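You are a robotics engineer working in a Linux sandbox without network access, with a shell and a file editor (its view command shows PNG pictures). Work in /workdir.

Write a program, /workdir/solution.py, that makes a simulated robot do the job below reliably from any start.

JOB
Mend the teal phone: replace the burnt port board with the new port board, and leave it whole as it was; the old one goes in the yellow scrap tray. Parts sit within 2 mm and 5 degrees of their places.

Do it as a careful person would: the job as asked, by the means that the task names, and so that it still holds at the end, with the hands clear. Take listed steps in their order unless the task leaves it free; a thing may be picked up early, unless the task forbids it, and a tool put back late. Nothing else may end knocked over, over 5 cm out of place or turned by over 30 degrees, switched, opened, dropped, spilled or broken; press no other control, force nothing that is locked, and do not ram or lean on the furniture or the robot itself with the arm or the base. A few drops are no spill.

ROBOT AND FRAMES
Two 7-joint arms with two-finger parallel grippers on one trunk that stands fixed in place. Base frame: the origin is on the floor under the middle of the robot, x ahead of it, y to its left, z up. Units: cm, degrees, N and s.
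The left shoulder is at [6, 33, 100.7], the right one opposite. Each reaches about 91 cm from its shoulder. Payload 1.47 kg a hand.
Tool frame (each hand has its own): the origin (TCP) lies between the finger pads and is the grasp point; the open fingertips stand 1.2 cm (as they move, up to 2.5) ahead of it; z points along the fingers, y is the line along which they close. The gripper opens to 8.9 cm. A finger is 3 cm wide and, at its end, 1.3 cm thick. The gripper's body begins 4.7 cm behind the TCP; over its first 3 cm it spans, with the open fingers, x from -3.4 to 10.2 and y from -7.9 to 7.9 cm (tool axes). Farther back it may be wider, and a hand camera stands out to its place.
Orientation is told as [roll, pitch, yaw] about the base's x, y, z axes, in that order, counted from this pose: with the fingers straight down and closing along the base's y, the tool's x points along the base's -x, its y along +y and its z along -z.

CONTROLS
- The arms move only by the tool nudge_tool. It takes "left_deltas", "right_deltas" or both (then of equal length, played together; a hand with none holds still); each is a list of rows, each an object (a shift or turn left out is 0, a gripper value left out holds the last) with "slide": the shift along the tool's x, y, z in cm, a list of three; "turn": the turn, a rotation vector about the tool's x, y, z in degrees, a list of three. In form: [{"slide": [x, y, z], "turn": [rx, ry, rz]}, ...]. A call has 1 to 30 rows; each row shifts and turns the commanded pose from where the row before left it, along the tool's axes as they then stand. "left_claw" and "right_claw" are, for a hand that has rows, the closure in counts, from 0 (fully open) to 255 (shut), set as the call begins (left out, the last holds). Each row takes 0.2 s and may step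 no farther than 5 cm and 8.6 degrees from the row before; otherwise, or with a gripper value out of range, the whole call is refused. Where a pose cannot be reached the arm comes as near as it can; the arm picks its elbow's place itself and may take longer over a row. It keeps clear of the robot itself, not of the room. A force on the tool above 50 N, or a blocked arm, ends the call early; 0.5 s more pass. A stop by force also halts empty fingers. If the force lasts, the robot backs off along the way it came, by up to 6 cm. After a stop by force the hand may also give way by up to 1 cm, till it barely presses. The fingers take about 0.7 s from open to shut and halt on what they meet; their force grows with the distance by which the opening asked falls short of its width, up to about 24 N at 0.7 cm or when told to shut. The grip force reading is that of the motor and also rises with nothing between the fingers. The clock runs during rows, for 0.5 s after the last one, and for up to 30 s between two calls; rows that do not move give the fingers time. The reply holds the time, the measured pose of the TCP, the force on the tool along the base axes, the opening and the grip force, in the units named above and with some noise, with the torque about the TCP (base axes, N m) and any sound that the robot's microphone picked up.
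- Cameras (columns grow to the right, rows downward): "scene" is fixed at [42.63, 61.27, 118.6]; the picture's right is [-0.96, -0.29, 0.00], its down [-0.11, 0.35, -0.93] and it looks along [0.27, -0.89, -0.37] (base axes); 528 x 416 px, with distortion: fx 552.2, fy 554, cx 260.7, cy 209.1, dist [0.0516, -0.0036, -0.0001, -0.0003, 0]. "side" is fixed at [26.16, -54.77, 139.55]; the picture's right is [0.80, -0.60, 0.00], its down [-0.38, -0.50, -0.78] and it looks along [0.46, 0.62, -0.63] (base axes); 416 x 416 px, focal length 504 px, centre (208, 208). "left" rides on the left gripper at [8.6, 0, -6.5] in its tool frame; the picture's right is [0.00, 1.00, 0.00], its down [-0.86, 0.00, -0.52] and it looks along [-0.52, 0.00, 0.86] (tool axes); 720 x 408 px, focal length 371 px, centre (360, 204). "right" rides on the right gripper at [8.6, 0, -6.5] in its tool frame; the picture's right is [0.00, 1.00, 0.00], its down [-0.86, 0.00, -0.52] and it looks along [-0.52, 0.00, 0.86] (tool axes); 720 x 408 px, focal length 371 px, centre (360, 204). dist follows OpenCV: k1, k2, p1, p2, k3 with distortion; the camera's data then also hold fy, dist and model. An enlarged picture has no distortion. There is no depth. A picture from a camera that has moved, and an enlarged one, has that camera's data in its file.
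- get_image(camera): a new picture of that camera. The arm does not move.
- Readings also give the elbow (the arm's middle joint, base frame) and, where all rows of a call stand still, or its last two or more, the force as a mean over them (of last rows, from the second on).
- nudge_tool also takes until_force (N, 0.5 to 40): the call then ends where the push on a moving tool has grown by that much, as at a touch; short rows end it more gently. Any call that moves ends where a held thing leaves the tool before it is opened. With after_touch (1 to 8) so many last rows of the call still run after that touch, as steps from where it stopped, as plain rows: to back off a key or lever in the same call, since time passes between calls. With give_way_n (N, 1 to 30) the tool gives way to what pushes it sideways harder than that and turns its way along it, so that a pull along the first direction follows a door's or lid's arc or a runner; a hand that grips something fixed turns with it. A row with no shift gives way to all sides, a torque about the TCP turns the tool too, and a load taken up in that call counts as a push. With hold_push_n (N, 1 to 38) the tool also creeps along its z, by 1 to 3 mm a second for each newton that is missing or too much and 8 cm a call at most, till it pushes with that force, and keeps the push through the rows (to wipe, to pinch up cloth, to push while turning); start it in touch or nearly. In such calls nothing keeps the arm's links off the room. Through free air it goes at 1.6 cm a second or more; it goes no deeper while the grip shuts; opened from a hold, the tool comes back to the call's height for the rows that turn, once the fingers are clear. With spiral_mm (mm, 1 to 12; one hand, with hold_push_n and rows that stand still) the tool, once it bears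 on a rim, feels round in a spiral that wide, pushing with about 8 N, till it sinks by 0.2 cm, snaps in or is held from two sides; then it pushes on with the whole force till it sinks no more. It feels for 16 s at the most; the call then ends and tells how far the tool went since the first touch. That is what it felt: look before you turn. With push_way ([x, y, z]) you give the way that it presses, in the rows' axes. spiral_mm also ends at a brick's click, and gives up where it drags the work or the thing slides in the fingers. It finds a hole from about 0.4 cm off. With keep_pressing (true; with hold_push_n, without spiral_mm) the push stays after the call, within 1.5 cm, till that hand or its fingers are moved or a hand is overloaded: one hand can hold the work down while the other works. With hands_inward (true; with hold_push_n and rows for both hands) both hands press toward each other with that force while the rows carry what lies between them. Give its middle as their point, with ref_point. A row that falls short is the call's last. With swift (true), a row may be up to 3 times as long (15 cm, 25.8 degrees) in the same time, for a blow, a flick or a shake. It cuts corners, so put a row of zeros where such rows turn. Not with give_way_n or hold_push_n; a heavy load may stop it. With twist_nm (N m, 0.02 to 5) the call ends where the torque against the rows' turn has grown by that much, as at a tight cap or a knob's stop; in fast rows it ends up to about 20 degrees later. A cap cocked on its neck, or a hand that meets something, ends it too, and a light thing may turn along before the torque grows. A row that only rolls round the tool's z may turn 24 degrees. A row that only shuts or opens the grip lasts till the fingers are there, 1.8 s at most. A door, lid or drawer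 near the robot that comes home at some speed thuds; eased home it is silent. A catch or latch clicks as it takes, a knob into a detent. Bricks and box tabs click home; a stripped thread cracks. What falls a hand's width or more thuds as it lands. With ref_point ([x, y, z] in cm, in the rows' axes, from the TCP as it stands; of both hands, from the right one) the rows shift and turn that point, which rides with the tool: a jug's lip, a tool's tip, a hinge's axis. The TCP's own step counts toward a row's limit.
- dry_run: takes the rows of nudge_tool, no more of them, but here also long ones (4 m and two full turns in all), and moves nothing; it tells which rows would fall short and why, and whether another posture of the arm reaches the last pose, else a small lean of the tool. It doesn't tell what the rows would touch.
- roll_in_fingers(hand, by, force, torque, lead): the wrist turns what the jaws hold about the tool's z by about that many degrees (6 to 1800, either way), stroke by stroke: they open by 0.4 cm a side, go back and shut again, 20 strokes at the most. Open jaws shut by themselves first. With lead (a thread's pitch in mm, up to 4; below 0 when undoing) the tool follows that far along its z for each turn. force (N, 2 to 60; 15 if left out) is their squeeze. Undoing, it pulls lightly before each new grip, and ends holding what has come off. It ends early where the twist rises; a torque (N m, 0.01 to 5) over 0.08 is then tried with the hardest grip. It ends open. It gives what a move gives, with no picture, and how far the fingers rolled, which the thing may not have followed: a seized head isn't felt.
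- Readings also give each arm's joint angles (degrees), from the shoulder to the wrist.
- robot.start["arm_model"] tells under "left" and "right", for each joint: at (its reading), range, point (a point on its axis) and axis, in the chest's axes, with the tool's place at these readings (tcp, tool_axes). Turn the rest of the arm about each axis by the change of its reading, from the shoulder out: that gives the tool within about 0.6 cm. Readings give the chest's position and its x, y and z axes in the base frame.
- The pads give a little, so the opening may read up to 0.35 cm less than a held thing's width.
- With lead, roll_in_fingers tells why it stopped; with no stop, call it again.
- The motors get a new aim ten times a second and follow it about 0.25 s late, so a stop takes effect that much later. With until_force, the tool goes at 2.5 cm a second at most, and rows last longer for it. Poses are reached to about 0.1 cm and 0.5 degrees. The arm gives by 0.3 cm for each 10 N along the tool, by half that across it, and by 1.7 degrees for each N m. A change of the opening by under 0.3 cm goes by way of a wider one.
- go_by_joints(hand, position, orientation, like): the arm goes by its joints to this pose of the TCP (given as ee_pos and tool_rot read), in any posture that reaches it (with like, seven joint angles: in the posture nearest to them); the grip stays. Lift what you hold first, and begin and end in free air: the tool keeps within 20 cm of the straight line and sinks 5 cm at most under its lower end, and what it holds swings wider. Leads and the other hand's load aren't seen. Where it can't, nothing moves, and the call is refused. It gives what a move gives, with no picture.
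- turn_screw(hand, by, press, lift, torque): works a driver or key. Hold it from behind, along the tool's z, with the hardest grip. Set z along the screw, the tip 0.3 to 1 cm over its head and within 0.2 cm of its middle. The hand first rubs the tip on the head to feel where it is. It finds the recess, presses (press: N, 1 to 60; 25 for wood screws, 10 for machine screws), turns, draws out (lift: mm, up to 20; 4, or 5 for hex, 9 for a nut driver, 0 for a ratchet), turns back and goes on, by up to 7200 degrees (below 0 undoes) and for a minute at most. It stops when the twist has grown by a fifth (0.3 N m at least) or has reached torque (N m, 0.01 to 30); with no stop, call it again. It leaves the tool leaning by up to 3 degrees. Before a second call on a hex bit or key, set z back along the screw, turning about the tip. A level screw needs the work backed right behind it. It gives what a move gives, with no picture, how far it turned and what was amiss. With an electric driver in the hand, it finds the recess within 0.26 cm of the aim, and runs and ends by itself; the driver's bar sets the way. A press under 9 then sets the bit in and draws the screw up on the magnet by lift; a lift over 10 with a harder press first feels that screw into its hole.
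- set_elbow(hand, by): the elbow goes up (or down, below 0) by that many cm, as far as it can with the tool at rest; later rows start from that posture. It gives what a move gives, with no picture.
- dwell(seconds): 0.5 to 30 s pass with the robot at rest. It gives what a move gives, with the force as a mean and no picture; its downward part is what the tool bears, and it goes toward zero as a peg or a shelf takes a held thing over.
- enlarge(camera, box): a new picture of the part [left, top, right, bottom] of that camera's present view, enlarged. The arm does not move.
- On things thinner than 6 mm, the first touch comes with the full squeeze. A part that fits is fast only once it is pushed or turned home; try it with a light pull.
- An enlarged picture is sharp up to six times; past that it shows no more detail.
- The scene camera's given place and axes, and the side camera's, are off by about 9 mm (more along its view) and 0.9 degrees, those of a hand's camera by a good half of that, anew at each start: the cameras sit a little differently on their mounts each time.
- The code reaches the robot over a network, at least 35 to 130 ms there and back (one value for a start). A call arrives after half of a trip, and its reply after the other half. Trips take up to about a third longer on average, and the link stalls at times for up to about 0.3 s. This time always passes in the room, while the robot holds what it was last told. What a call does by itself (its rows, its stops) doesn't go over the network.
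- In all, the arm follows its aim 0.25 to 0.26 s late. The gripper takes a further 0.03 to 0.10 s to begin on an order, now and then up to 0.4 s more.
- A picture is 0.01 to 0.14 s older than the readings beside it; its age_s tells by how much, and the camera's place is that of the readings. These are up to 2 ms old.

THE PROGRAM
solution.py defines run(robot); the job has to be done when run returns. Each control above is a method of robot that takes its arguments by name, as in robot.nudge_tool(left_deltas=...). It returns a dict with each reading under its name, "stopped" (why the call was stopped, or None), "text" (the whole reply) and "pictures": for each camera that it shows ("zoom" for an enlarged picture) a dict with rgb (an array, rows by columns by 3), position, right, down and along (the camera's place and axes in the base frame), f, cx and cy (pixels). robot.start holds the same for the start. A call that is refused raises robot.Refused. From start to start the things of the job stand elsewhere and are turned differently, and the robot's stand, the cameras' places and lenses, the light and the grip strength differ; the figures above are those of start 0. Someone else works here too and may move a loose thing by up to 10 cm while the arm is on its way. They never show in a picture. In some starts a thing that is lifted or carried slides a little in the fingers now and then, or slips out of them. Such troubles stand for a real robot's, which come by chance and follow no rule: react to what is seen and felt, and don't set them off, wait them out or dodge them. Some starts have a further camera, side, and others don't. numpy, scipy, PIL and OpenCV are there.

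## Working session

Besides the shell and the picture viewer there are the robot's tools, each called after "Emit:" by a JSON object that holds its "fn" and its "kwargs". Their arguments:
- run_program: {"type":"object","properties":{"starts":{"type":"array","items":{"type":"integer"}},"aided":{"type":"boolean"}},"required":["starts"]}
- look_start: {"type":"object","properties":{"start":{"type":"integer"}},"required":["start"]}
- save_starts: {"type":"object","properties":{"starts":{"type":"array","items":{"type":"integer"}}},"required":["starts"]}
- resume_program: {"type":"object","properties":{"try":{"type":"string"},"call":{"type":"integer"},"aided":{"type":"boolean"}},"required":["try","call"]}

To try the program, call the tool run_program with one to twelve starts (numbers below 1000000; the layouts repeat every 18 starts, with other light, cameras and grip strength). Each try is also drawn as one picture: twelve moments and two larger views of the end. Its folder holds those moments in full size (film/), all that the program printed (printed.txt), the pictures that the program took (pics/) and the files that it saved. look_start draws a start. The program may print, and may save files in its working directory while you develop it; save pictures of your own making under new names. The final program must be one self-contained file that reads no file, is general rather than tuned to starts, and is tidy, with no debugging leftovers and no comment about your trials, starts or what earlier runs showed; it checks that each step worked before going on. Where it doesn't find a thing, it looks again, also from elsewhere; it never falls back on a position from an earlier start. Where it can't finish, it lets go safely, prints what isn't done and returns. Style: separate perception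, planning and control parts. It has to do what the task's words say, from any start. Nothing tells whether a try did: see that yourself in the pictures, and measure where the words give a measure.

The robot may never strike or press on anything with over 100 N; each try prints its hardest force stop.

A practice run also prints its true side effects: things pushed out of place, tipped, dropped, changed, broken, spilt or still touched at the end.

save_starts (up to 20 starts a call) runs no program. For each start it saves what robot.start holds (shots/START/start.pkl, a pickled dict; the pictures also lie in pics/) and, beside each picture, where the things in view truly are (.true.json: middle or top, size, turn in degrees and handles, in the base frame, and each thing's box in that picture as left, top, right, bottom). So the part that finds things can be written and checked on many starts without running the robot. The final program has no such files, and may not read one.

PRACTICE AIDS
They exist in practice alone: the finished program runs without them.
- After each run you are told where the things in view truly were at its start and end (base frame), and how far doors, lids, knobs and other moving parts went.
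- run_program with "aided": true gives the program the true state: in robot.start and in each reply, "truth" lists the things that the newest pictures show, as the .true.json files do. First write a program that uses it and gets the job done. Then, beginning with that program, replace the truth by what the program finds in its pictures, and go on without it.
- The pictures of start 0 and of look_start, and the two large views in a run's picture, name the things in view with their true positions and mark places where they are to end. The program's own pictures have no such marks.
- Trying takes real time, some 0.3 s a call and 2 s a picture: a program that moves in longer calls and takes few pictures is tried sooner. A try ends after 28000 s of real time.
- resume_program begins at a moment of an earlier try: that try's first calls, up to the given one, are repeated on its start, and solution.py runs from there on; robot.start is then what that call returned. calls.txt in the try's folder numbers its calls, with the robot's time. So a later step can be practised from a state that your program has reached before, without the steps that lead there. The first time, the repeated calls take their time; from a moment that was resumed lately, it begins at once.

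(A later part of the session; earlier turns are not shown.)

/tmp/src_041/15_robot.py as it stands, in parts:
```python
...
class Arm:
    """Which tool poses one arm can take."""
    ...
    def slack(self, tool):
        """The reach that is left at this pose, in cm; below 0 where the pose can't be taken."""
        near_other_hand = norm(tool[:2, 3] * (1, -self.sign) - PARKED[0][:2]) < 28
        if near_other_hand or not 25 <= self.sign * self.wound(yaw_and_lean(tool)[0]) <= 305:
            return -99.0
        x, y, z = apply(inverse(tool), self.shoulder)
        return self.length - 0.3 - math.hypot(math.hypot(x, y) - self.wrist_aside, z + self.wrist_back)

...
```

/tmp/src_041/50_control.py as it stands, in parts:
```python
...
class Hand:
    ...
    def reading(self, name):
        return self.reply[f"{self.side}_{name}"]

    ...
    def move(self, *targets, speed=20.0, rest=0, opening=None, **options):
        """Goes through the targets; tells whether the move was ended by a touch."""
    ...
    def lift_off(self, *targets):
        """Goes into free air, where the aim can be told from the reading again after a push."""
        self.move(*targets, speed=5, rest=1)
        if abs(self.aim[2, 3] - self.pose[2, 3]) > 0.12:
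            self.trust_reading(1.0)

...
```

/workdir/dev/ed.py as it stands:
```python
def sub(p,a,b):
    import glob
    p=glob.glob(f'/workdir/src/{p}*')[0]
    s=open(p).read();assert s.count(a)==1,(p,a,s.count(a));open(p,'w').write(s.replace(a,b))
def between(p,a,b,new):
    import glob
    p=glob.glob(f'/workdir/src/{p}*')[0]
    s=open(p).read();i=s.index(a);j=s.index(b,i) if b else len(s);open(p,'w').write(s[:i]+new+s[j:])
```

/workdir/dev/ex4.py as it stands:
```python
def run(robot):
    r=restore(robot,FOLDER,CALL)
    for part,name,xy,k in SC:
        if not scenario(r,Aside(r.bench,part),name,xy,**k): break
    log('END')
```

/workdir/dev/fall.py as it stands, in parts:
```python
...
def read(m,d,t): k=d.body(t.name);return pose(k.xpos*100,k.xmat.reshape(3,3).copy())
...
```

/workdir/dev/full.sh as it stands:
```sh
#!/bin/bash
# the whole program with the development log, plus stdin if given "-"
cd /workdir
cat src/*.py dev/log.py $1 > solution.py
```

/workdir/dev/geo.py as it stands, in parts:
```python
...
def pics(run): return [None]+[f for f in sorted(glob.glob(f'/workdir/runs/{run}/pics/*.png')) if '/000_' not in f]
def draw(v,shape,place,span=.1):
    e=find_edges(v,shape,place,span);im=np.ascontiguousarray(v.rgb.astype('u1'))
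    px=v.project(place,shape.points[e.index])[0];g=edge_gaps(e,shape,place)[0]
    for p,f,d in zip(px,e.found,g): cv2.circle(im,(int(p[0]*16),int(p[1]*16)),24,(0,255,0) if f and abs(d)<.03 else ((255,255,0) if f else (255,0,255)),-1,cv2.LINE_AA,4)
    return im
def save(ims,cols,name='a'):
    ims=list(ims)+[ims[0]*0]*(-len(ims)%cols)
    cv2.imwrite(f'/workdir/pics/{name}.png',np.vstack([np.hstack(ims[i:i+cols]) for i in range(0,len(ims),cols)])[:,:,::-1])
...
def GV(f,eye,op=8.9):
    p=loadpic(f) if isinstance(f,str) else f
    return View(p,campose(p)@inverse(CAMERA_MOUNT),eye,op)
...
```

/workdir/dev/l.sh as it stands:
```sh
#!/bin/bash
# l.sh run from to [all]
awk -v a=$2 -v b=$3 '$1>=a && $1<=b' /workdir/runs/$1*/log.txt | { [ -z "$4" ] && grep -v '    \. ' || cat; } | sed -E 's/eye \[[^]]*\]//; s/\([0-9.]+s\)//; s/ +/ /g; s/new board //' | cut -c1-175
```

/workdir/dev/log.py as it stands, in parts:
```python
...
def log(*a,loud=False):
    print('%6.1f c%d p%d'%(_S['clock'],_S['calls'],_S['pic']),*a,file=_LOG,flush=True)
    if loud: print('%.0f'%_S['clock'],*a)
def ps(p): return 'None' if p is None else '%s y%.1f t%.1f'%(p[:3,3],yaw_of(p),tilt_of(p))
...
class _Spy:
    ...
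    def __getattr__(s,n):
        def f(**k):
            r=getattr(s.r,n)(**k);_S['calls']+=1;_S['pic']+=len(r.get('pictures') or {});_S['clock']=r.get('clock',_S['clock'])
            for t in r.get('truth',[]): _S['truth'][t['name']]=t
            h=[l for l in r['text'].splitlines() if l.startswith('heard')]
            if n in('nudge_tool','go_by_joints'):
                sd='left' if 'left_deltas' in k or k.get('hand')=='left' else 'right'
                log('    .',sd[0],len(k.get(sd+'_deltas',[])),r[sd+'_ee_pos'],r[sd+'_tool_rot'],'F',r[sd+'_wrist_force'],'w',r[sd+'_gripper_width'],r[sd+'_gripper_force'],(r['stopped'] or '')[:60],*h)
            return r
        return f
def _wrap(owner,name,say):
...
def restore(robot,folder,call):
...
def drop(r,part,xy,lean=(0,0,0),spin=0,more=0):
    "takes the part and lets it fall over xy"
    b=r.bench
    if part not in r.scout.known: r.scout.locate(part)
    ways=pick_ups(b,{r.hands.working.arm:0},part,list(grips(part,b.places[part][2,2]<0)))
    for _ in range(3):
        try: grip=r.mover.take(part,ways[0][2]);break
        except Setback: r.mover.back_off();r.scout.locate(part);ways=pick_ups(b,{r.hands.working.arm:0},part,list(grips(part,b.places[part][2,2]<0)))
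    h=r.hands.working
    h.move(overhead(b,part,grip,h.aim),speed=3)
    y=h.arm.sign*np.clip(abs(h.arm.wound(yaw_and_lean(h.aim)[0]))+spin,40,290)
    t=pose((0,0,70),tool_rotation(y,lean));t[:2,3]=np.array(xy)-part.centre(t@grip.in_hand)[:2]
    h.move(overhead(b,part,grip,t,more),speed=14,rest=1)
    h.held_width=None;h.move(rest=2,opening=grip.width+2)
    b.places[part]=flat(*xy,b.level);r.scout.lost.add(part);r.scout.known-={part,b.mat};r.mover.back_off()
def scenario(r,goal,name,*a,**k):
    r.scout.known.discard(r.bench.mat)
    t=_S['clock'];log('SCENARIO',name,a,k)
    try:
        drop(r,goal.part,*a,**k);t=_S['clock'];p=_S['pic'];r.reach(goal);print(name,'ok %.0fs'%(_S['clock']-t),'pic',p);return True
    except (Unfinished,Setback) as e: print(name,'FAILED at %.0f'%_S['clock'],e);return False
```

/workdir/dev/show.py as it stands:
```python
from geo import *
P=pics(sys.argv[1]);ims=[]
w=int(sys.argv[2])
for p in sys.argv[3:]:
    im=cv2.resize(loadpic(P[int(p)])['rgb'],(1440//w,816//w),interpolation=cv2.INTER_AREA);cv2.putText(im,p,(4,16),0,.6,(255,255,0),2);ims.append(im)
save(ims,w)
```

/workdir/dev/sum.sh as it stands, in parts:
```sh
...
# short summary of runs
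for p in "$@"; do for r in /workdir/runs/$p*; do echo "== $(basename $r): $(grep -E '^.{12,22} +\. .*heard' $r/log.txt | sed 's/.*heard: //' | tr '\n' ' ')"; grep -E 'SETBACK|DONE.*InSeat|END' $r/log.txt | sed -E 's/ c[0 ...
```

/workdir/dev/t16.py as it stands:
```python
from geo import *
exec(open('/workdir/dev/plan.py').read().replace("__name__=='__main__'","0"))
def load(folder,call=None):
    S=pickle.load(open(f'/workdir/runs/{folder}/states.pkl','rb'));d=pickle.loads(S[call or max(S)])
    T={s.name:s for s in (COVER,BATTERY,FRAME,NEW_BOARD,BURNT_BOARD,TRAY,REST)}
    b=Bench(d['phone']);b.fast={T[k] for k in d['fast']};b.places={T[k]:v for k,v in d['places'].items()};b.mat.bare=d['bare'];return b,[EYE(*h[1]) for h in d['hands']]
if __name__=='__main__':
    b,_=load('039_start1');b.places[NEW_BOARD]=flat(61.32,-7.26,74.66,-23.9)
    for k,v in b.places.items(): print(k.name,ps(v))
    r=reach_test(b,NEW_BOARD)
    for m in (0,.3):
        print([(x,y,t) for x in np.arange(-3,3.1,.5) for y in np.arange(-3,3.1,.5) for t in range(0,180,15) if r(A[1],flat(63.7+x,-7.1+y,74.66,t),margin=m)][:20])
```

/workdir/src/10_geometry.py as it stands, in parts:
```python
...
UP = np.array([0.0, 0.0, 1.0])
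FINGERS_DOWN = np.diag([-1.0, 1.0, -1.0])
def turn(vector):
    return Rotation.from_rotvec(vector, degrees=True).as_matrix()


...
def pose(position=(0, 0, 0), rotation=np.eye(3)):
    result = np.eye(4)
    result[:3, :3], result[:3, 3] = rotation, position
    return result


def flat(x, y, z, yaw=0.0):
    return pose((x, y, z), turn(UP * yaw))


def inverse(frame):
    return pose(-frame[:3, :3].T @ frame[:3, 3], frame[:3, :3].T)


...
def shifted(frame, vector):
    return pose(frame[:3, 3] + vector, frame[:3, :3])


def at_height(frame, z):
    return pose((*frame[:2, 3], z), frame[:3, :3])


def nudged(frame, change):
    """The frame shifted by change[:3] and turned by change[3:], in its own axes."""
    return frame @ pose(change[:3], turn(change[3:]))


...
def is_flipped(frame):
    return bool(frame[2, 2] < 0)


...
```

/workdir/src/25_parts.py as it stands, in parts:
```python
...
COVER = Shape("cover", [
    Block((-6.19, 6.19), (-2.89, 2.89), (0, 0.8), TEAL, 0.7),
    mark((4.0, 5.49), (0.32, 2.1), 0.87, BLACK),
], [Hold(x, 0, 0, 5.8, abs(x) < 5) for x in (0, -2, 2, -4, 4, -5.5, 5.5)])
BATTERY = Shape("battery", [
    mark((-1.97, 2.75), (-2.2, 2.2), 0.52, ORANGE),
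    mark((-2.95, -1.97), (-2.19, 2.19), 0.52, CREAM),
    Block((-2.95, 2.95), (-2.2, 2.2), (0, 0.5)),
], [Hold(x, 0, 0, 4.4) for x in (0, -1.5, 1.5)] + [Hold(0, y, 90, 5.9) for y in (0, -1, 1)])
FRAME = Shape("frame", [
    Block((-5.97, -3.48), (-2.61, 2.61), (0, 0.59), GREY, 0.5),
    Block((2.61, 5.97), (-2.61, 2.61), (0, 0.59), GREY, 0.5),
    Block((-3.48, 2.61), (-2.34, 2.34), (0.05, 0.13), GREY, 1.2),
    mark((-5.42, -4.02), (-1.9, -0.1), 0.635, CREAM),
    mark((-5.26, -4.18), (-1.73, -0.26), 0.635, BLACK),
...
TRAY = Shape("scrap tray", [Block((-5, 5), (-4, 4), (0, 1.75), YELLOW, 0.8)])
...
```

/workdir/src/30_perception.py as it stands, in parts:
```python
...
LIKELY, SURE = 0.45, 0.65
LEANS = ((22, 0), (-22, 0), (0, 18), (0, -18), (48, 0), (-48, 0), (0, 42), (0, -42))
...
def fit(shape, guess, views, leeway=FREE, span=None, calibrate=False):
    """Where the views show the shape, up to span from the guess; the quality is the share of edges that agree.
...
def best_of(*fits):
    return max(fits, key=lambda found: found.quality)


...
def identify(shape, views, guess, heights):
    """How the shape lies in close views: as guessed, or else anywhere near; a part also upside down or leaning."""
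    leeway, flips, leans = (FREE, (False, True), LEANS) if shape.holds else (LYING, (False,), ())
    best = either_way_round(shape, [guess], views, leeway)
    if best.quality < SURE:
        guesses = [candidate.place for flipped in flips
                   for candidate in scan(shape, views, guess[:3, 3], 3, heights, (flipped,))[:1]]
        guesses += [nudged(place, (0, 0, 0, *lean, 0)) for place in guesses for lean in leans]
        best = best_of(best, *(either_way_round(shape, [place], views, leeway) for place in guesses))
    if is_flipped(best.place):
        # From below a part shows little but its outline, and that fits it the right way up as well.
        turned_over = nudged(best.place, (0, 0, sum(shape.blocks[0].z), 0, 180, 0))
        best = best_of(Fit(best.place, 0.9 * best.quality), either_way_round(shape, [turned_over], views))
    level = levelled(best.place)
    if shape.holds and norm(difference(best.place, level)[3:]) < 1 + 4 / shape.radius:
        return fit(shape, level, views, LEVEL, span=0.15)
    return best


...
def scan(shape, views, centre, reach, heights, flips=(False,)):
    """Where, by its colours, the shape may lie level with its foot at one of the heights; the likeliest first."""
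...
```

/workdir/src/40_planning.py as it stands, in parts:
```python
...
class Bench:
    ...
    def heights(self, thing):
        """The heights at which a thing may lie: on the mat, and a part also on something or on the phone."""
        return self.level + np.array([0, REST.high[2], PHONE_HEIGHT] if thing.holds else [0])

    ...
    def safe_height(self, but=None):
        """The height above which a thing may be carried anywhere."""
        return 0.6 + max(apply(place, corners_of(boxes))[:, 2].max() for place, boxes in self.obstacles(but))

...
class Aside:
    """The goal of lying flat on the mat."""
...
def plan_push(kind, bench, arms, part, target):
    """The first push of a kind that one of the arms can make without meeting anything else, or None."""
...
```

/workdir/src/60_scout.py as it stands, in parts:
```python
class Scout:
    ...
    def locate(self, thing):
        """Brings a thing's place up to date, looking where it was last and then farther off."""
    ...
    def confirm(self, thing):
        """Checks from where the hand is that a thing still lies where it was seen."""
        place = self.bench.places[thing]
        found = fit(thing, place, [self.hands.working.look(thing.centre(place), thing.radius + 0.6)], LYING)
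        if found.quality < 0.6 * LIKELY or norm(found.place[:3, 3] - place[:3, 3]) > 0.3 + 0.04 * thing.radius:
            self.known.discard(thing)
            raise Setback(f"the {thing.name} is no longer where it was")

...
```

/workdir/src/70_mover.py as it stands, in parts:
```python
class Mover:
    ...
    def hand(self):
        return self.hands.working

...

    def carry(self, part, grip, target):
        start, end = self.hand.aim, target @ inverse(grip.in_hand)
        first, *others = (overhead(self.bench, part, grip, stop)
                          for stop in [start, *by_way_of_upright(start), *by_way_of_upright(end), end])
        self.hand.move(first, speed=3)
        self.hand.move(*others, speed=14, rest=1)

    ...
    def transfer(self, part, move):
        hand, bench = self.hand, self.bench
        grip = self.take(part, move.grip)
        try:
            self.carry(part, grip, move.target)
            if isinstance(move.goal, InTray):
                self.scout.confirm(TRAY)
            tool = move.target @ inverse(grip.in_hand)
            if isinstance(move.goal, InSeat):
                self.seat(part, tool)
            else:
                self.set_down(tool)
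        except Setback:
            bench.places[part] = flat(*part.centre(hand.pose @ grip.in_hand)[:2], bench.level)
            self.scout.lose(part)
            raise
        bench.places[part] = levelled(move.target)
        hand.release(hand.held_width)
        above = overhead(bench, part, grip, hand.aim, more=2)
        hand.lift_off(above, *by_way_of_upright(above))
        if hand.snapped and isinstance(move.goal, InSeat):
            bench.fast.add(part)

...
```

```bash
cd /workdir; dev/l.sh 044 491 530 all; dev/l.sh 044 430 447; cd dev; python3 show.py 044_start33 2 60 61 62 63; tail -5 geo.py
```

```text
 491.9 c296 p71 . l 11 [67.02, 11.87, 88.88] [0.2, -8.0, -90.2] F [0.5, 0.4, 0.2] w 8.9 0.1 
 491.9 c297 p72 identify cover q0.89 [70.87 9.67 74.17] y-81.6 t0.0 TRUE [70.9, 9.7, 74.6] y-82 t0 
 495.8 c298 p72 . l 5 [70.72, 9.87, 82.81] [-0.1, 5.9, -82.3] F [0.0, 0.3, -0.1] w 6.77 0.1 
 496.8 c299 p72 . l 2 [70.59, 9.97, 83.86] [-0.1, 6.0, -82.3] F [0.0, 0.5, 0.1] w 6.77 0.1 
 498.1 c300 p72 . l 3 [68.57, 9.86, 92.2] [0.0, 5.9, -82.3] F [0.1, 0.8, -0.3] w 6.77 0.0 
 503.1 c301 p72 . l 0 [51.96, 20.0, 99.99] [-0.1, -0.1, 90.0] F [0.5, 0.4, -0.2] w 6.77 0.0 
 503.1 c301 p72 go_to left (52, 20, 100, 90) 
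 505.5 c302 p72 . l 9 [69.51, 8.28, 88.87] [-0.1, -7.6, 44.9] F [0.3, 0.1, 0.1] w 8.87 0.1 
 508.4 c304 p73 . l 11 [70.91, 15.13, 87.73] [-0.2, 22.1, 89.9] F [0.5, -0.2, 0.0] w 8.87 0.1 
 511.3 c306 p74 . l 11 [70.49, 10.12, 88.88] [0.2, 2.0, 135.0] F [0.3, -0.2, -0.1] w 8.87 0.1 
 511.3 c307 p75 identify cover q0.94 [70.85 9.65 74.23] y-81.6 t0.0 TRUE [70.9, 9.7, 74.6] y-82 t0 
 514.5 c308 p75 . l 8 [70.78, 9.84, 80.37] [0.2, -6.8, 98.5] F [1.3, 0.4, -0.4] w 6.79 0.1 
 514.5 c309 p76 fit cover q0.88 [-0.01 -0.01 -0.06] 
 517.2 c310 p76 . l 10 [70.84, 9.76, 77.73] [0.2, -6.8, 98.5] F [0.0, 0.4, 1.0] w 6.79 0.2 
 518.6 c311 p76 . l 4 [70.79, 9.71, 76.71] [0.2, -6.8, 98.5] F [-0.1, -0.6, -0.3] w 6.79 0.1 
 520.2 c312 p76 . l 3 [70.79, 9.69, 76.76] [0.2, -6.8, 98.6] F [0.2, -0.8, 1.0] w 5.8 21.1 
 522.0 c313 p76 . l 6 [70.85, 9.63, 79.98] [0.2, -6.8, 98.6] F [0.4, -0.5, 0.4] w 5.8 21.1 
 524.0 c314 p76 . l 8 [66.47, -6.36, 80.63] [0.2, -0.3, 98.5] F [0.7, 0.0, -0.7] w 5.8 21.3 
 524.0 c314 p76 END
 436.2 c263 p60 scan battery 1 0.40 [54.49 12. 75.41] y-90.0 t0.0 
 446.4 c269 p63 identify battery q0.55 [55.12 11.92 76.41] y-90.0 t42.7 TRUE [54.0, 11.9, 75.8] y-90 t41 
 446.4 c269 p63 plan_move battery Aside Aside left w5.9 cost 11 tool [53.63 11.92 78.03] yaw 180 lean [ 0. -43.] -> [55. 27.01 74.21] y-89.9 t0.0 
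    p=loadpic(f) if isinstance(f,str) else f
    return View(p,campose(p)@inverse(CAMERA_MOUNT),eye,op)
def EYE(*e):
    y=Eye();y.error=np.array(e,float);return y
def ps(p): return '%s y%.0f t%.0f'%(p[:3,3].round(2),yaw_of(p),tilt_of(p))
```

View /workdir/pics/a.png

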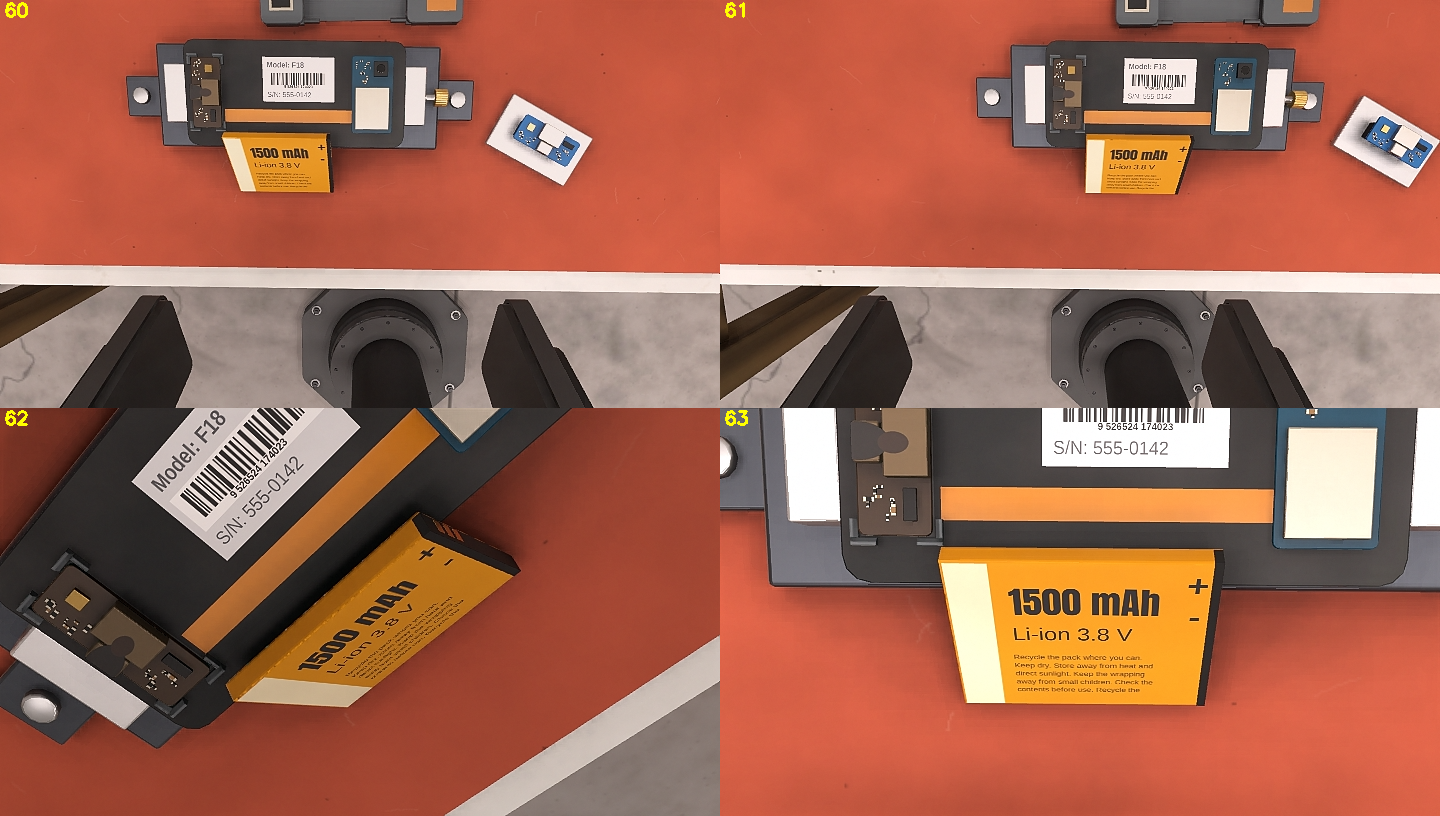

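```bash
cd /workdir/dev; grep -n "identify battery q0.55" ../runs/044_start33/log.txt | cut -c1-200; ls ../runs/044_start33/pics | sed -n '1,6p'; cat > t18.py <<'E'
exec(open('t16.py').read().split("if __name__")[0])
b,eyes=load('044_start33');P=pics('044_start33')
print([p.split('/')[-1] for p in P[59:66]])
V=[GV(P[i],eyes[0]) for i in (62,63,64)]
true=pose(rotation=turn((0,-41,0))@turn(UP*-90));true[:3,3]=np.array((54,11.9,75.8))-true[:3,:3]@BATTERY.middle
f=fit(BATTERY,true,V);print(f.quality,ps(f.place),ps(true))
g=flat(54.49,12,75.41,-90);f2=identify(BATTERY,V,g,b.heights(BATTERY));print(f2.quality,ps(f2.place))
for c in scan(BATTERY,V,g[:3,3],3,b.heights(BATTERY)): print(c.score,ps(c.place))
for l in LEANS:
    k=fit(BATTERY,nudged(g,(0,0,0,*l,0)),V);print(l,round(k.quality,2),ps(k.place))
save([draw(v,BATTERY,x.place) for x in (f,f2) for v in V],3)
st=pickle.load(open('/workdir/shots/15/start.pkl','rb'));a=Arm(st,'left')
for z in (80,82.8,84,92): print(a.slack(pose((70.72,9.87,z),Rotation.from_euler('xyz',(-.1,5.9,-82.3),degrees=True).as_matrix()@FINGERS_DOWN)))
E
python3 t18.py; grep -n -i "short\|out of reach" ../runs/044_start33/*.txt | head
```

```text
168: 446.4 c269 p63 identify battery q0.55 [55.12 11.92 76.41] y-90.0 t42.7 eye [0.622, -0.383, 0.143, -0.02, 0.194, -0.708] TRUE [54.0, 11.9, 75.8] y-90 t41 (1.5s)
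103_zoom.json
103_zoom.png
106_left.json
106_left.png
116_left.json
116_left.png
['291_zoom.png', '303_left.png', '305_left.png', '307_zoom.png', '310_zoom.png', '312_zoom.png', '314_left.png']
0.9454137254501572 [54.38 11.93 75.53] y-90 t41 [54.16 11.9  75.61] y-90 t41
0.9454137254501572 [54.38 11.93 75.53] y-90 t41
0.26283607 [54.9  12.   75.41] y-90 t0
(22, 0) 0.54 [54.53 11.95 75.58] y-89 t37
(-22, 0) 0.22 [55.05 11.95 75.35] y-89 t3
(0, 18) 0.21 [54.96 12.07 75.36] y-84 t10
(0, -18) 0.88 [54.38 11.93 75.53] y-90 t40
(48, 0) 0.95 [54.38 11.93 75.53] y-90 t41
(-48, 0) 0.16 [54.61 12.2  74.73] y-94 t50
(0, 42) 0.12 [54.72 12.08 75.31] y-96 t40
(0, -42) 0.14 [54.69 12.04 75.6 ] y-83 t45
2.0543423400956513
1.8016178544223393
1.6555058149773814
0.11714883871269421
../runs/044_start33/printed.txt:5:cover tray FAILED at 524 the left hand fell short
```

View /workdir/pics/a.png

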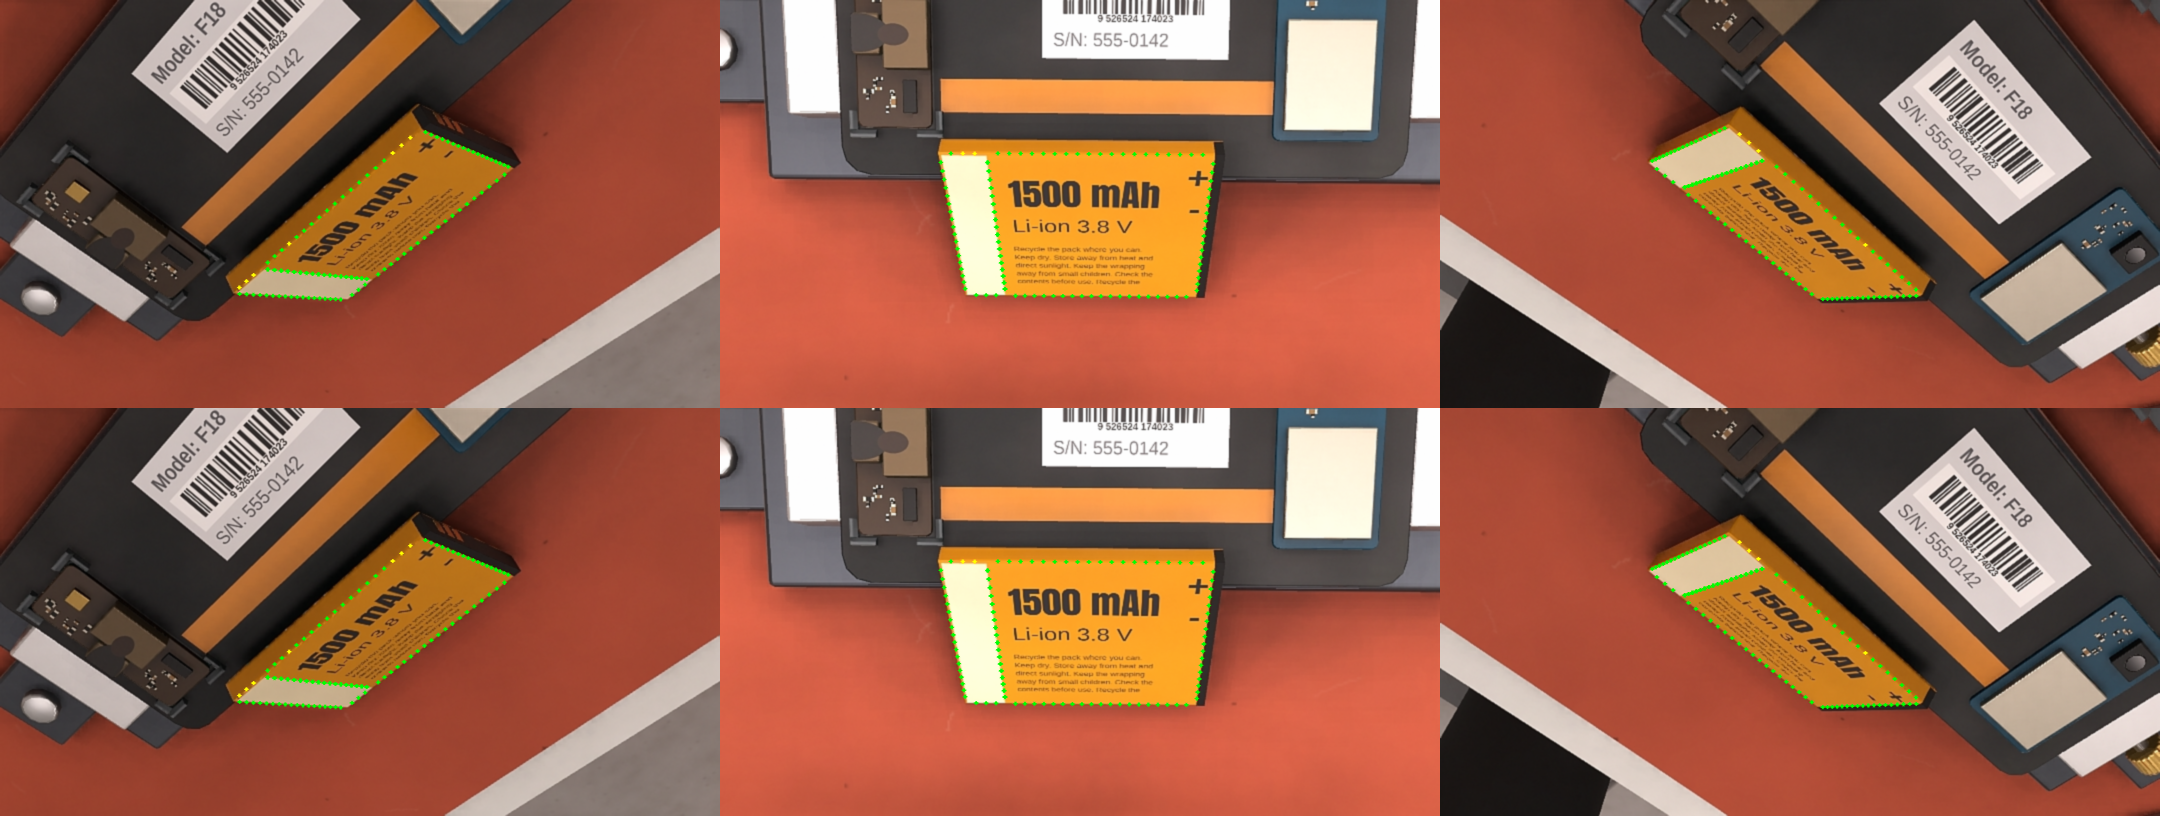

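```bash
cd /workdir; cat > /tmp/e.py <<'E'
import sys;sys.path.insert(0,'/workdir/dev')
from ed import *
sub('30','''    if is_flipped(best.place):
''','''    if best.quality < SURE:
        guesses = [nudged(best.place, (x, y, 0, 0, 0, 0)) for x, y in ((1, 0), (-1, 0), (0, 1), (0, -1))]
        best = best_of(best, *(fit(shape, place, views, leeway) for place in guesses))
    if is_flipped(best.place):
''')
sub('70','''        try:
            self.carry(part, grip, move.target)
            if isinstance(move.goal, InTray):
                self.scout.confirm(TRAY)
            tool = move.target @ inverse(grip.in_hand)
''','''        tool = move.target @ inverse(grip.in_hand)
        try:
            self.carry(part, grip, tool)
            if isinstance(move.goal, InTray):
                self.scout.confirm(TRAY)
''')
sub('70','''    def carry(self, part, grip, target):
        start, end = self.hand.aim, target @ inverse(grip.in_hand)
''','''    def carry(self, part, grip, end):
        start = self.hand.aim
''')
sub('70','''        except Setback:
            bench.places''','''        except Setback:
            bench.failed_grips += [tool] * hand.stuck
            bench.places''')
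s=open('/workdir/dev/log.py').read()
s=s.replace("""            return r
        return f""","""            if 'out of reach' in r['text']: log('SHORT',r['text'][:700].replace('\\n',' | '),r.get('left_joint angles'),r.get('right_joint angles'))
            return r
        return f""")
open('/workdir/dev/log.py','w').write(s)
E
python3 /tmp/e.py; python3 -c "
import pickle;print(list(pickle.load(open('/workdir/runs/044_start33/states.pkl','rb'))))"
cat > /tmp/x.py <<'E'
def run(robot):
    r=restore(robot,'044_start33',291);r.scout.locate(COVER)
    for part,name,xy,k in SC:
        if not scenario(r,Aside(r.bench,part),name,xy,**k): break
SC=[(COVER,'cover end',(57,-0.5),{}),(FRAME,'frame near',(54.9,10),dict(spin=8)),(BATTERY,'bat far',(61.1,12),{}),(COVER,'cover steep',(61.9,11),{}),(FRAME,'frame on cover',(63,11),dict(spin=20))]
E
dev/full.sh /tmp/x.py
```

```text
[90, 116, 131, 156, 171, 191, 212, 232, 259, 285]
```

Emit:
{"fn": "resume_program", "kwargs": {"try": "044_start33", "call": 291, "aided": true}}

```text
start 33: the program crashed; ended at 481 s after 0 calls; force stops 0; side effects: none; picture: runs/045_start33/film.png
truly, at the start (base frame, cm): new port board middle [55.6, -3.9, 75.6], turned -27.0 degrees; teal back cover middle [58.0, 11.0, 76.8], turned -90.0 degrees; scrap top [70.5, -8.0, 74.6], turned -90.0 degrees; board rest middle [55.6, -3.9, 74.8], turned -117.0 degrees; yellow scrap tray middle [70.5, -8.0, 75.1], turned -90.0 degrees; orange phone middle [54.0, -31.0, 74.6], turned -86.0 degrees; new phone screen middle [69.0, -32.0, 75.6], turned 90.0 degrees; screen rest middle [69.0, -32.0, 74.8], turned -90.0 degrees
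truly, at the end (base frame, cm): new port board middle [55.6, -3.9, 75.6], turned -27.0 degrees; grey speaker frame middle [58.0, 29.9, 74.5], turned -90.0 degrees; orange phone battery middle [67.2, 24.0, 74.5], turned -89.0 degrees; teal back cover middle [62.6, 11.4, 75.8], turned -85.0 degrees; burnt port board middle [58.0, 16.0, 76.6], turned -90.0 degrees; scrap top [70.5, -8.0, 74.6], turned -90.0 degrees; board rest middle [55.6, -3.9, 74.8], turned -117.0 degrees; orange phone middle [54.0, -31.0, 74.6], turned -86.0 degrees; screen press middle [57.5, -51.0, 76.5], turned -90.0 degrees; phone leaflet middle [89.3, 10.3, 87.3], turned -91.0 degrees; yellow scrap tray middle [70.5, -8.0, 75.1], turned -90.0 degrees
Traceback (most recent call last):
  File "solution.py", line 1603, in run
    r=restore(robot,'044_start33',291);r.scout.locate(COVER)
  File "solution.py", line 1571, in restore
    d=_pk.loads(_pk.load(open(f'/workdir/runs/{folder}/states.pkl','rb'))[call])
                ~~~~~~~~~~~~~~~~~~~~~~~~~~~~~~~~~~~~~~~~~~~~~~~~~~~~~~~~~^^^^^^
KeyError: 291
```

```bash
cd /workdir; dev/l.sh 045 0 2000 | grep -v ' fit \| scan '; grep SHORT runs/045*/log.txt
```

```text
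(no output)
```

```bash
cd /workdir; cat > /tmp/sc.py <<'E'
FOLDER,CALL='041_start33',81
SC=[(COVER,'cover steep',(61.9,11),{}),(FRAME,'frame near',(54.9,10),dict(spin=8)),(BATTERY,'bat far',(61.1,12),{}),(COVER,'cover end',(57,1),{}),(COVER,'cover far out',(70.9,9.7),dict(spin=-8)),(COVER,'cover near steep',(54.2,12),{}),(FRAME,'frame steep',(61.6,13),dict(spin=-10))]
E
cat /tmp/sc.py dev/ex4.py > /tmp/x.py; dev/full.sh /tmp/x.py
```

```text
(no output)
```

Emit:
{"fn": "resume_program", "kwargs": {"try": "041_start33", "call": 81, "aided": true}}

```text
start 33: the program crashed; ended at 791 s after 385 calls; force stops 0; side effects: none; picture: runs/046_start33/film.png
truly, at the start (base frame, cm): new port board middle [55.6, -3.9, 75.6], turned -27.0 degrees; teal back cover middle [58.0, 11.0, 76.8], turned -90.0 degrees; scrap top [70.5, -8.0, 74.6], turned -90.0 degrees; board rest middle [55.6, -3.9, 74.8], turned -117.0 degrees; yellow scrap tray middle [70.5, -8.0, 75.1], turned -90.0 degrees; orange phone middle [54.0, -31.0, 74.6], turned -86.0 degrees; new phone screen middle [69.0, -32.0, 75.6], turned 90.0 degrees; screen rest middle [69.0, -32.0, 74.8], turned -90.0 degrees
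truly, at the end (base frame, cm): new port board middle [55.6, -3.9, 75.6], turned -27.0 degrees; grey speaker frame middle [51.4, 6.9, 74.5], turned -92.0 degrees; orange phone battery middle [67.0, 20.0, 74.5], turned -90.0 degrees; teal back cover middle [64.0, 7.7, 74.6], turned -91.0 degrees; burnt port board middle [58.0, 16.0, 76.6], turned -90.0 degrees; scrap top [70.5, -8.0, 74.6], turned -90.0 degrees; board rest middle [55.6, -3.9, 74.8], turned -117.0 degrees; yellow scrap tray middle [70.5, -8.0, 75.1], turned -90.0 degrees; phone leaflet middle [89.3, 10.3, 87.3], turned -91.0 degrees; orange phone middle [54.0, -31.0, 74.6], turned -86.0 degrees; screen press middle [57.5, -51.0, 76.5], turned -90.0 degrees; screen carton middle [90.0, -20.0, 77.0], turned -88.0 degrees; new phone screen middle [69.0, -32.0, 75.6], turned 90.0 degrees
186 SETBACK in advance the part slipped out of the fingers
Starting over with the cover: the part slipped out of the fingers.
223 SETBACK in advance the part slipped out of the fingers
Starting over with the cover: the part slipped out of the fingers.
440 SETBACK in advance the fingers missed the part
Starting over with the cover: the fingers missed the part.
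cover steep ok 298s pic 1
511 SETBACK in advance the fingers missed the part
Starting over with the frame: the fingers missed the part.
542 SETBACK in advance the fingers missed the part
Starting over with the frame: the fingers missed the part.
572 SETBACK in advance the fingers missed the part
Starting over with the frame: the fingers missed the part.
603 SETBACK in advance the fingers missed the part
Starting over with the frame: the fingers missed the part.
632 SETBACK in advance the fingers missed the part
Starting over with the frame: the fingers missed the part.
662 SETBACK in advance the fingers missed the part
Starting over with the frame: the fingers missed the part.
frame near ok 232s pic 72
bat far ok 49s pic 125
Traceback (most recent call last):
  File "solution.py", line 1607, in run
    if not scenario(r,Aside(r.bench,part),name,xy,**k): break
           ~~~~~~~~^^^^^^^^^^^^^^^^^^^^^^^^^^^^^^^^^^^
  File "solution.py", line 1600, in scenario
    drop(r,goal.part,*a,**k);t=_S['clock'];p=_S['pic'];r.reach(goal);print(name,'ok %.0fs'%(_S['clock']-t),'pic',p);return True
    ~~~~^^^^^^^^^^^^^^^^^^^^
  File "solution.py", line 1587, in drop
    try: grip=r.mover.take(part,ways[0][2]);break
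                                ~~~~^^^
IndexError: list index out of range
```

```bash
cd /workdir; dev/l.sh 046 0 2000 | grep -v ' fit \| scan ' | sed -E 's/ c[0-9]+ p/ p/; s/Aside //g; s/plan_move //' | awk '{k=$0; sub(/^ *[0-9.]+ p[0-9]+/,"",k); if(k!=last) print; last=k}' | cut -c1-140; grep SHORT runs/046*/log.txt
```

```text
 0.0 p0 SCENARIO cover steep ((61.9, 11),) {}
 167.9 p6 identify cover q0.93 [61.79 10.6 75.5 ] y-96.5 t26.6 TRUE [62.0, 10.6, 75.9] y-96 t27 
 167.9 p6 cover left w5.8 cost 24 tool [62.46 10.5 77.69] yaw 264 lean [ 2. 16.] -> [51. 21.01 74.96] y-89.9 t0.0 
 173.4 p8 cover left w5.8 cost 24 tool [62.46 10.5 77.69] yaw 264 lean [ 2. 16.] -> [69. 11.01 74.96] y-89.9 t0.0 
 186.1 p9 SETBACK in advance the part slipped out of the fingers
 202.9 p14 identify cover q0.93 [61.86 10.61 75.48] y-96.5 t26.3 TRUE [62.1, 10.6, 75.9] y-97 t26 
 202.9 p14 cover left w5.8 cost 24 tool [62.52 10.54 77.67] yaw 264 lean [ 2. 16.] -> [69. 11.01 74.96] y-89.9 t0.0 
 223.4 p17 SETBACK in advance the part slipped out of the fingers
 239.6 p22 identify cover q0.94 [62.99 11.34 75.33] y-87.3 t23.5 TRUE [63.2, 11.3, 75.7] y-87 t23 
 239.6 p22 cover shove left [58.4 11.12 78.92] y2.7 t180.0 -> [63.65 11.37 78.92] y2.7 t180.0 
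 272.1 p30 identify cover q0.86 [63.78 11.46 74.64] y-90.7 t8.3 TRUE [63.8, 11.5, 75.1] y-91 t9 
 272.1 p30 cover drag left [63.84 11.46 77.89] y-0.7 t180.0 -> [67.34 11.42 77.89] y-0.7 t180.0 
 305.2 p38 identify cover q0.88 [63.8 11.49 74.64] y-90.6 t7.8 TRUE [63.9, 11.5, 75.1] y-91 t9 
 305.2 p38 cover drag left [63.86 11.49 77.89] y-0.6 t180.0 -> [67.29 5.39 77.89] y-0.6 t180.0 
 341.2 p46 identify cover q0.84 [63.83 11.41 74.65] y-90.4 t8.7 TRUE [63.9, 11.4, 75.1] y-90 t9 
 341.2 p46 cover drag left [63.89 11.41 77.9 ] y-0.4 t180.0 -> [72.59 16.35 77.9 ] y-0.4 t180.0 
 380.2 p54 identify cover q0.63 [63.9 11.4 75.3] y90.2 t171.3 TRUE [64.0, 11.4, 74.6] y-90 t0 
 380.2 p54 cover shove left [63.93 19.54 77.21] y90.2 t180.0 -> [63.94 15.54 77.21] y90.2 t180.0 
 419.1 p62 identify cover q0.70 [63.99 7.79 75.27] y-89.8 t171.7 TRUE [64.1, 7.8, 74.6] y-90 t0 
 419.1 p62 cover left w5.8 cost 85 tool [64.17 2.34 77.29] yaw 91 lean [-35. 1.] -> [ 58. -11.99 75.68] y0.1 t180.0 
 439.9 p65 SETBACK in advance the fingers missed the part
 451.0 p68 identify cover q0.79 [63.96 7.71 74.18] y-90.9 t0.0 TRUE [64.0, 7.7, 74.6] y-91 t0 
 451.0 p68 advance DONE cover 
 451.0 p68 SCENARIO frame near ((54.9, 10),) {'spin': 8}
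 459.7 p71 identify frame q0.88 [57.97 29.87 74.2 ] y-90.0 t0.0 TRUE [58.0, 29.9, 74.5] y-90 t0 
 491.2 p77 identify frame q0.86 [53.38 9.47 75.46] y-88.7 t28.4 TRUE [53.2, 9.5, 75.7] y-89 t28 
 491.2 p77 frame left w5.2 cost 40 tool [52.38 14.2 77.93] yaw 92 lean [ 8. -18.] -> [ 54. -11.99 74.82] y0.1 t0.0 
 499.0 p79 frame left w5.2 cost 40 tool [52.38 14.2 77.93] yaw 272 lean [ 8. -18.] -> [54. 30.01 74.82] y-89.9 t0.0 
 511.4 p80 SETBACK in advance the fingers missed the part
 521.9 p83 identify frame q0.89 [53.1 9.45 75.37] y-87.8 t26.9 TRUE [52.9, 9.5, 75.7] y-88 t27 
 521.9 p83 frame left w5.2 cost 53 tool [52.49 3.88 77.85] yaw 273 lean [ 8. -17.] -> [54. 30.01 74.82] y-89.9 t0.0 
 541.7 p86 SETBACK in advance the fingers missed the part
 552.0 p89 identify frame q0.89 [52.96 9.47 75.34] y-88.9 t25.8 TRUE [52.8, 9.5, 75.6] y-89 t26 
 552.0 p89 frame left w5.2 cost 64 tool [52.27 3.72 77.96] yaw 268 lean [-20. -16.] -> [54. 30.01 74.9 ] y-89.9 t0.0 
 572.4 p92 SETBACK in advance the fingers missed the part
 582.7 p95 identify frame q0.89 [53. 9.5 75.32] y-90.4 t25.9 TRUE [52.9, 9.5, 75.6] y-90 t26 
 582.7 p95 frame left w5.2 cost 64 tool [52.16 4.04 77.94] yaw 92 lean [ 20. -15.] -> [54. 30.01 74.9 ] y-89.9 t0.0 
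 603.1 p98 SETBACK in advance the fingers missed the part
 613.4 p101 identify frame q0.90 [52.93 9.56 75.36] y-93.1 t26.4 TRUE [52.8, 9.6, 75.7] y-93 t27 
 613.4 p101 frame left w5.2 cost 53 tool [51.83 4.06 77.83] yaw 268 lean [ 6. -17.] -> [54. 30.01 74.82] y-89.9 t0.0 
 631.8 p104 SETBACK in advance the fingers missed the part
 642.3 p107 identify frame q0.89 [52.61 9.65 75.28] y-93.1 t22.3 TRUE [52.5, 9.7, 75.6] y-93 t22 
 642.3 p107 frame left w5.2 cost 28 tool [52.02 14.27 77.86] yaw 266 lean [ -7. -18.] -> [54. 30.01 74.32] y-89.9 t0.0 
 661.8 p110 SETBACK in advance the fingers missed the part
 671.9 p113 identify frame q0.84 [52.53 9.6 74.67] y-92.1 t9.6 TRUE [52.5, 9.6, 75.0] y-92 t10 
 671.9 p113 frame drag left [52.49 9.6 77.71] y-2.1 t180.0 -> [49.83 5.37 77.71] y-2.1 t180.0 
 707.5 p121 identify frame q0.84 [51.43 6.9 74.18] y-92.2 t0.0 TRUE [51.4, 6.9, 74.5] y-92 t0 
 707.5 p121 advance DONE frame 
 707.5 p121 SCENARIO bat far ((61.1, 12),) {}
 717.9 p124 identify battery q0.95 [66.9 23.98 74.2 ] y-89.9 t0.0 TRUE [66.9, 24.0, 74.5] y-90 t0 
 749.3 p130 identify battery q0.93 [61.95 12.22 75.88] y-89.5 t23.0 TRUE [62.1, 12.2, 76.1] y-90 t23 
 749.3 p130 battery left w5.9 cost 12 tool [61.88 12.22 78.29] yaw 180 lean [-0. 23.] -> [58. 27.01 74.21] y-89.9 t0.0 
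 755.8 p132 battery left w5.9 cost 12 tool [61.88 12.22 78.29] yaw 180 lean [-0. 23.] -> [67. 20.01 74.21] y-89.9 t0.0 
 782.6 p136 identify battery q0.96 [67.02 20.04 74.22] y-90.2 t0.0 TRUE [67.0, 20.0, 74.5] y-90 t0 
 782.6 p136 advance DONE battery 
 782.6 p136 SCENARIO cover end ((57, 1),) {}
 791.1 p139 identify cover q0.88 [64. 7.72 74.21] y-90.8 t0.0 TRUE [64.0, 7.7, 74.6] y-91 t0 
```

```bash
cd /workdir; cat > /tmp/x.py <<'E'
def run(robot):
    r=restore(robot,'041_start33',81);b=r.bench;h=r.hands.working
    for part,way,F in ((COVER,(-2,0,0),3),(COVER,(2,0,0),1.5),(COVER,(0,-2,0),7),(FRAME,(-3,0,0),3),(BATTERY,(-2,0,0),3)):
        P=b.places[part];m=plan_push(drags,b,{h.arm:0},part,shifted(P,way))
        above=at_height(m.start,b.safe_height()+3.5)
        h.move(shifted(above,2*UP),above,rest=4,opening=0)
        h.move(shifted(m.start,-UP*.8),speed=1.5,until_force=2)
        h.move(at_height(m.end,h.aim[2,3]),speed=1.5,hold_push_n=F,keep_pressing=True);f=h.reading('wrist_force')
        h.lift_off(at_height(h.aim,above[2,3]+1));b.places[part]=m.target
        r.scout.locate(part);print(part.name,way,F,(b.places[part]-P)[:3,3],f)
E
dev/full.sh /tmp/x.py
```

```text
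(no output)
```

Emit:
{"fn": "resume_program", "kwargs": {"try": "041_start33", "call": 81}}

```text
start 33: the program ran to its end; ended at 245 s after 50 calls; force stops 0; side effects: none; picture: runs/047_start33/film.png
truly, at the start (base frame, cm): new port board middle [55.6, -3.9, 75.6], turned -27.0 degrees; teal back cover middle [58.0, 11.0, 76.8], turned -90.0 degrees; scrap top [70.5, -8.0, 74.6], turned -90.0 degrees; board rest middle [55.6, -3.9, 74.8], turned -117.0 degrees; yellow scrap tray middle [70.5, -8.0, 75.1], turned -90.0 degrees; orange phone middle [54.0, -31.0, 74.6], turned -86.0 degrees; new phone screen middle [69.0, -32.0, 75.6], turned 90.0 degrees; screen rest middle [69.0, -32.0, 74.8], turned -90.0 degrees
truly, at the end (base frame, cm): new port board middle [55.6, -3.9, 75.6], turned -27.0 degrees; grey speaker frame middle [56.6, 29.9, 74.5], turned -90.0 degrees; orange phone battery middle [65.0, 24.0, 74.5], turned -90.0 degrees; teal back cover middle [66.7, 11.0, 74.6], turned -90.0 degrees; burnt port board middle [58.0, 16.0, 76.6], turned -90.0 degrees; scrap top [70.5, -8.0, 74.6], turned -90.0 degrees; phone leaflet middle [89.3, 10.3, 87.3], turned -91.0 degrees; board rest middle [55.6, -3.9, 74.8], turned -117.0 degrees; yellow scrap tray middle [70.5, -8.0, 75.1], turned -90.0 degrees; orange phone middle [54.0, -31.0, 74.6], turned -86.0 degrees; screen press middle [57.5, -51.0, 76.5], turned -90.0 degrees; power bank carton middle [87.5, 62.0, 79.5], turned -94.0 degrees
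cover (-2, 0, 0) 3 [-0.68 -0.15  0.06] [1.6, 0.4, 3.6]
cover (2, 0, 0) 1.5 [ 0.45  0.01 -0.  ] [0.1, 0.5, 1.6]
cover (0, -2, 0) 7 [ 0.07 -1.02 -0.05] [-1.1, 2.9, 8.6]
frame (-3, 0, 0) 3 [-1.38 -0.03  0.06] [1.2, 0.2, 2.6]
battery (-2, 0, 0) 3 [-1.84  0.11  0.04] [2.1, 0.4, 2.9]
```

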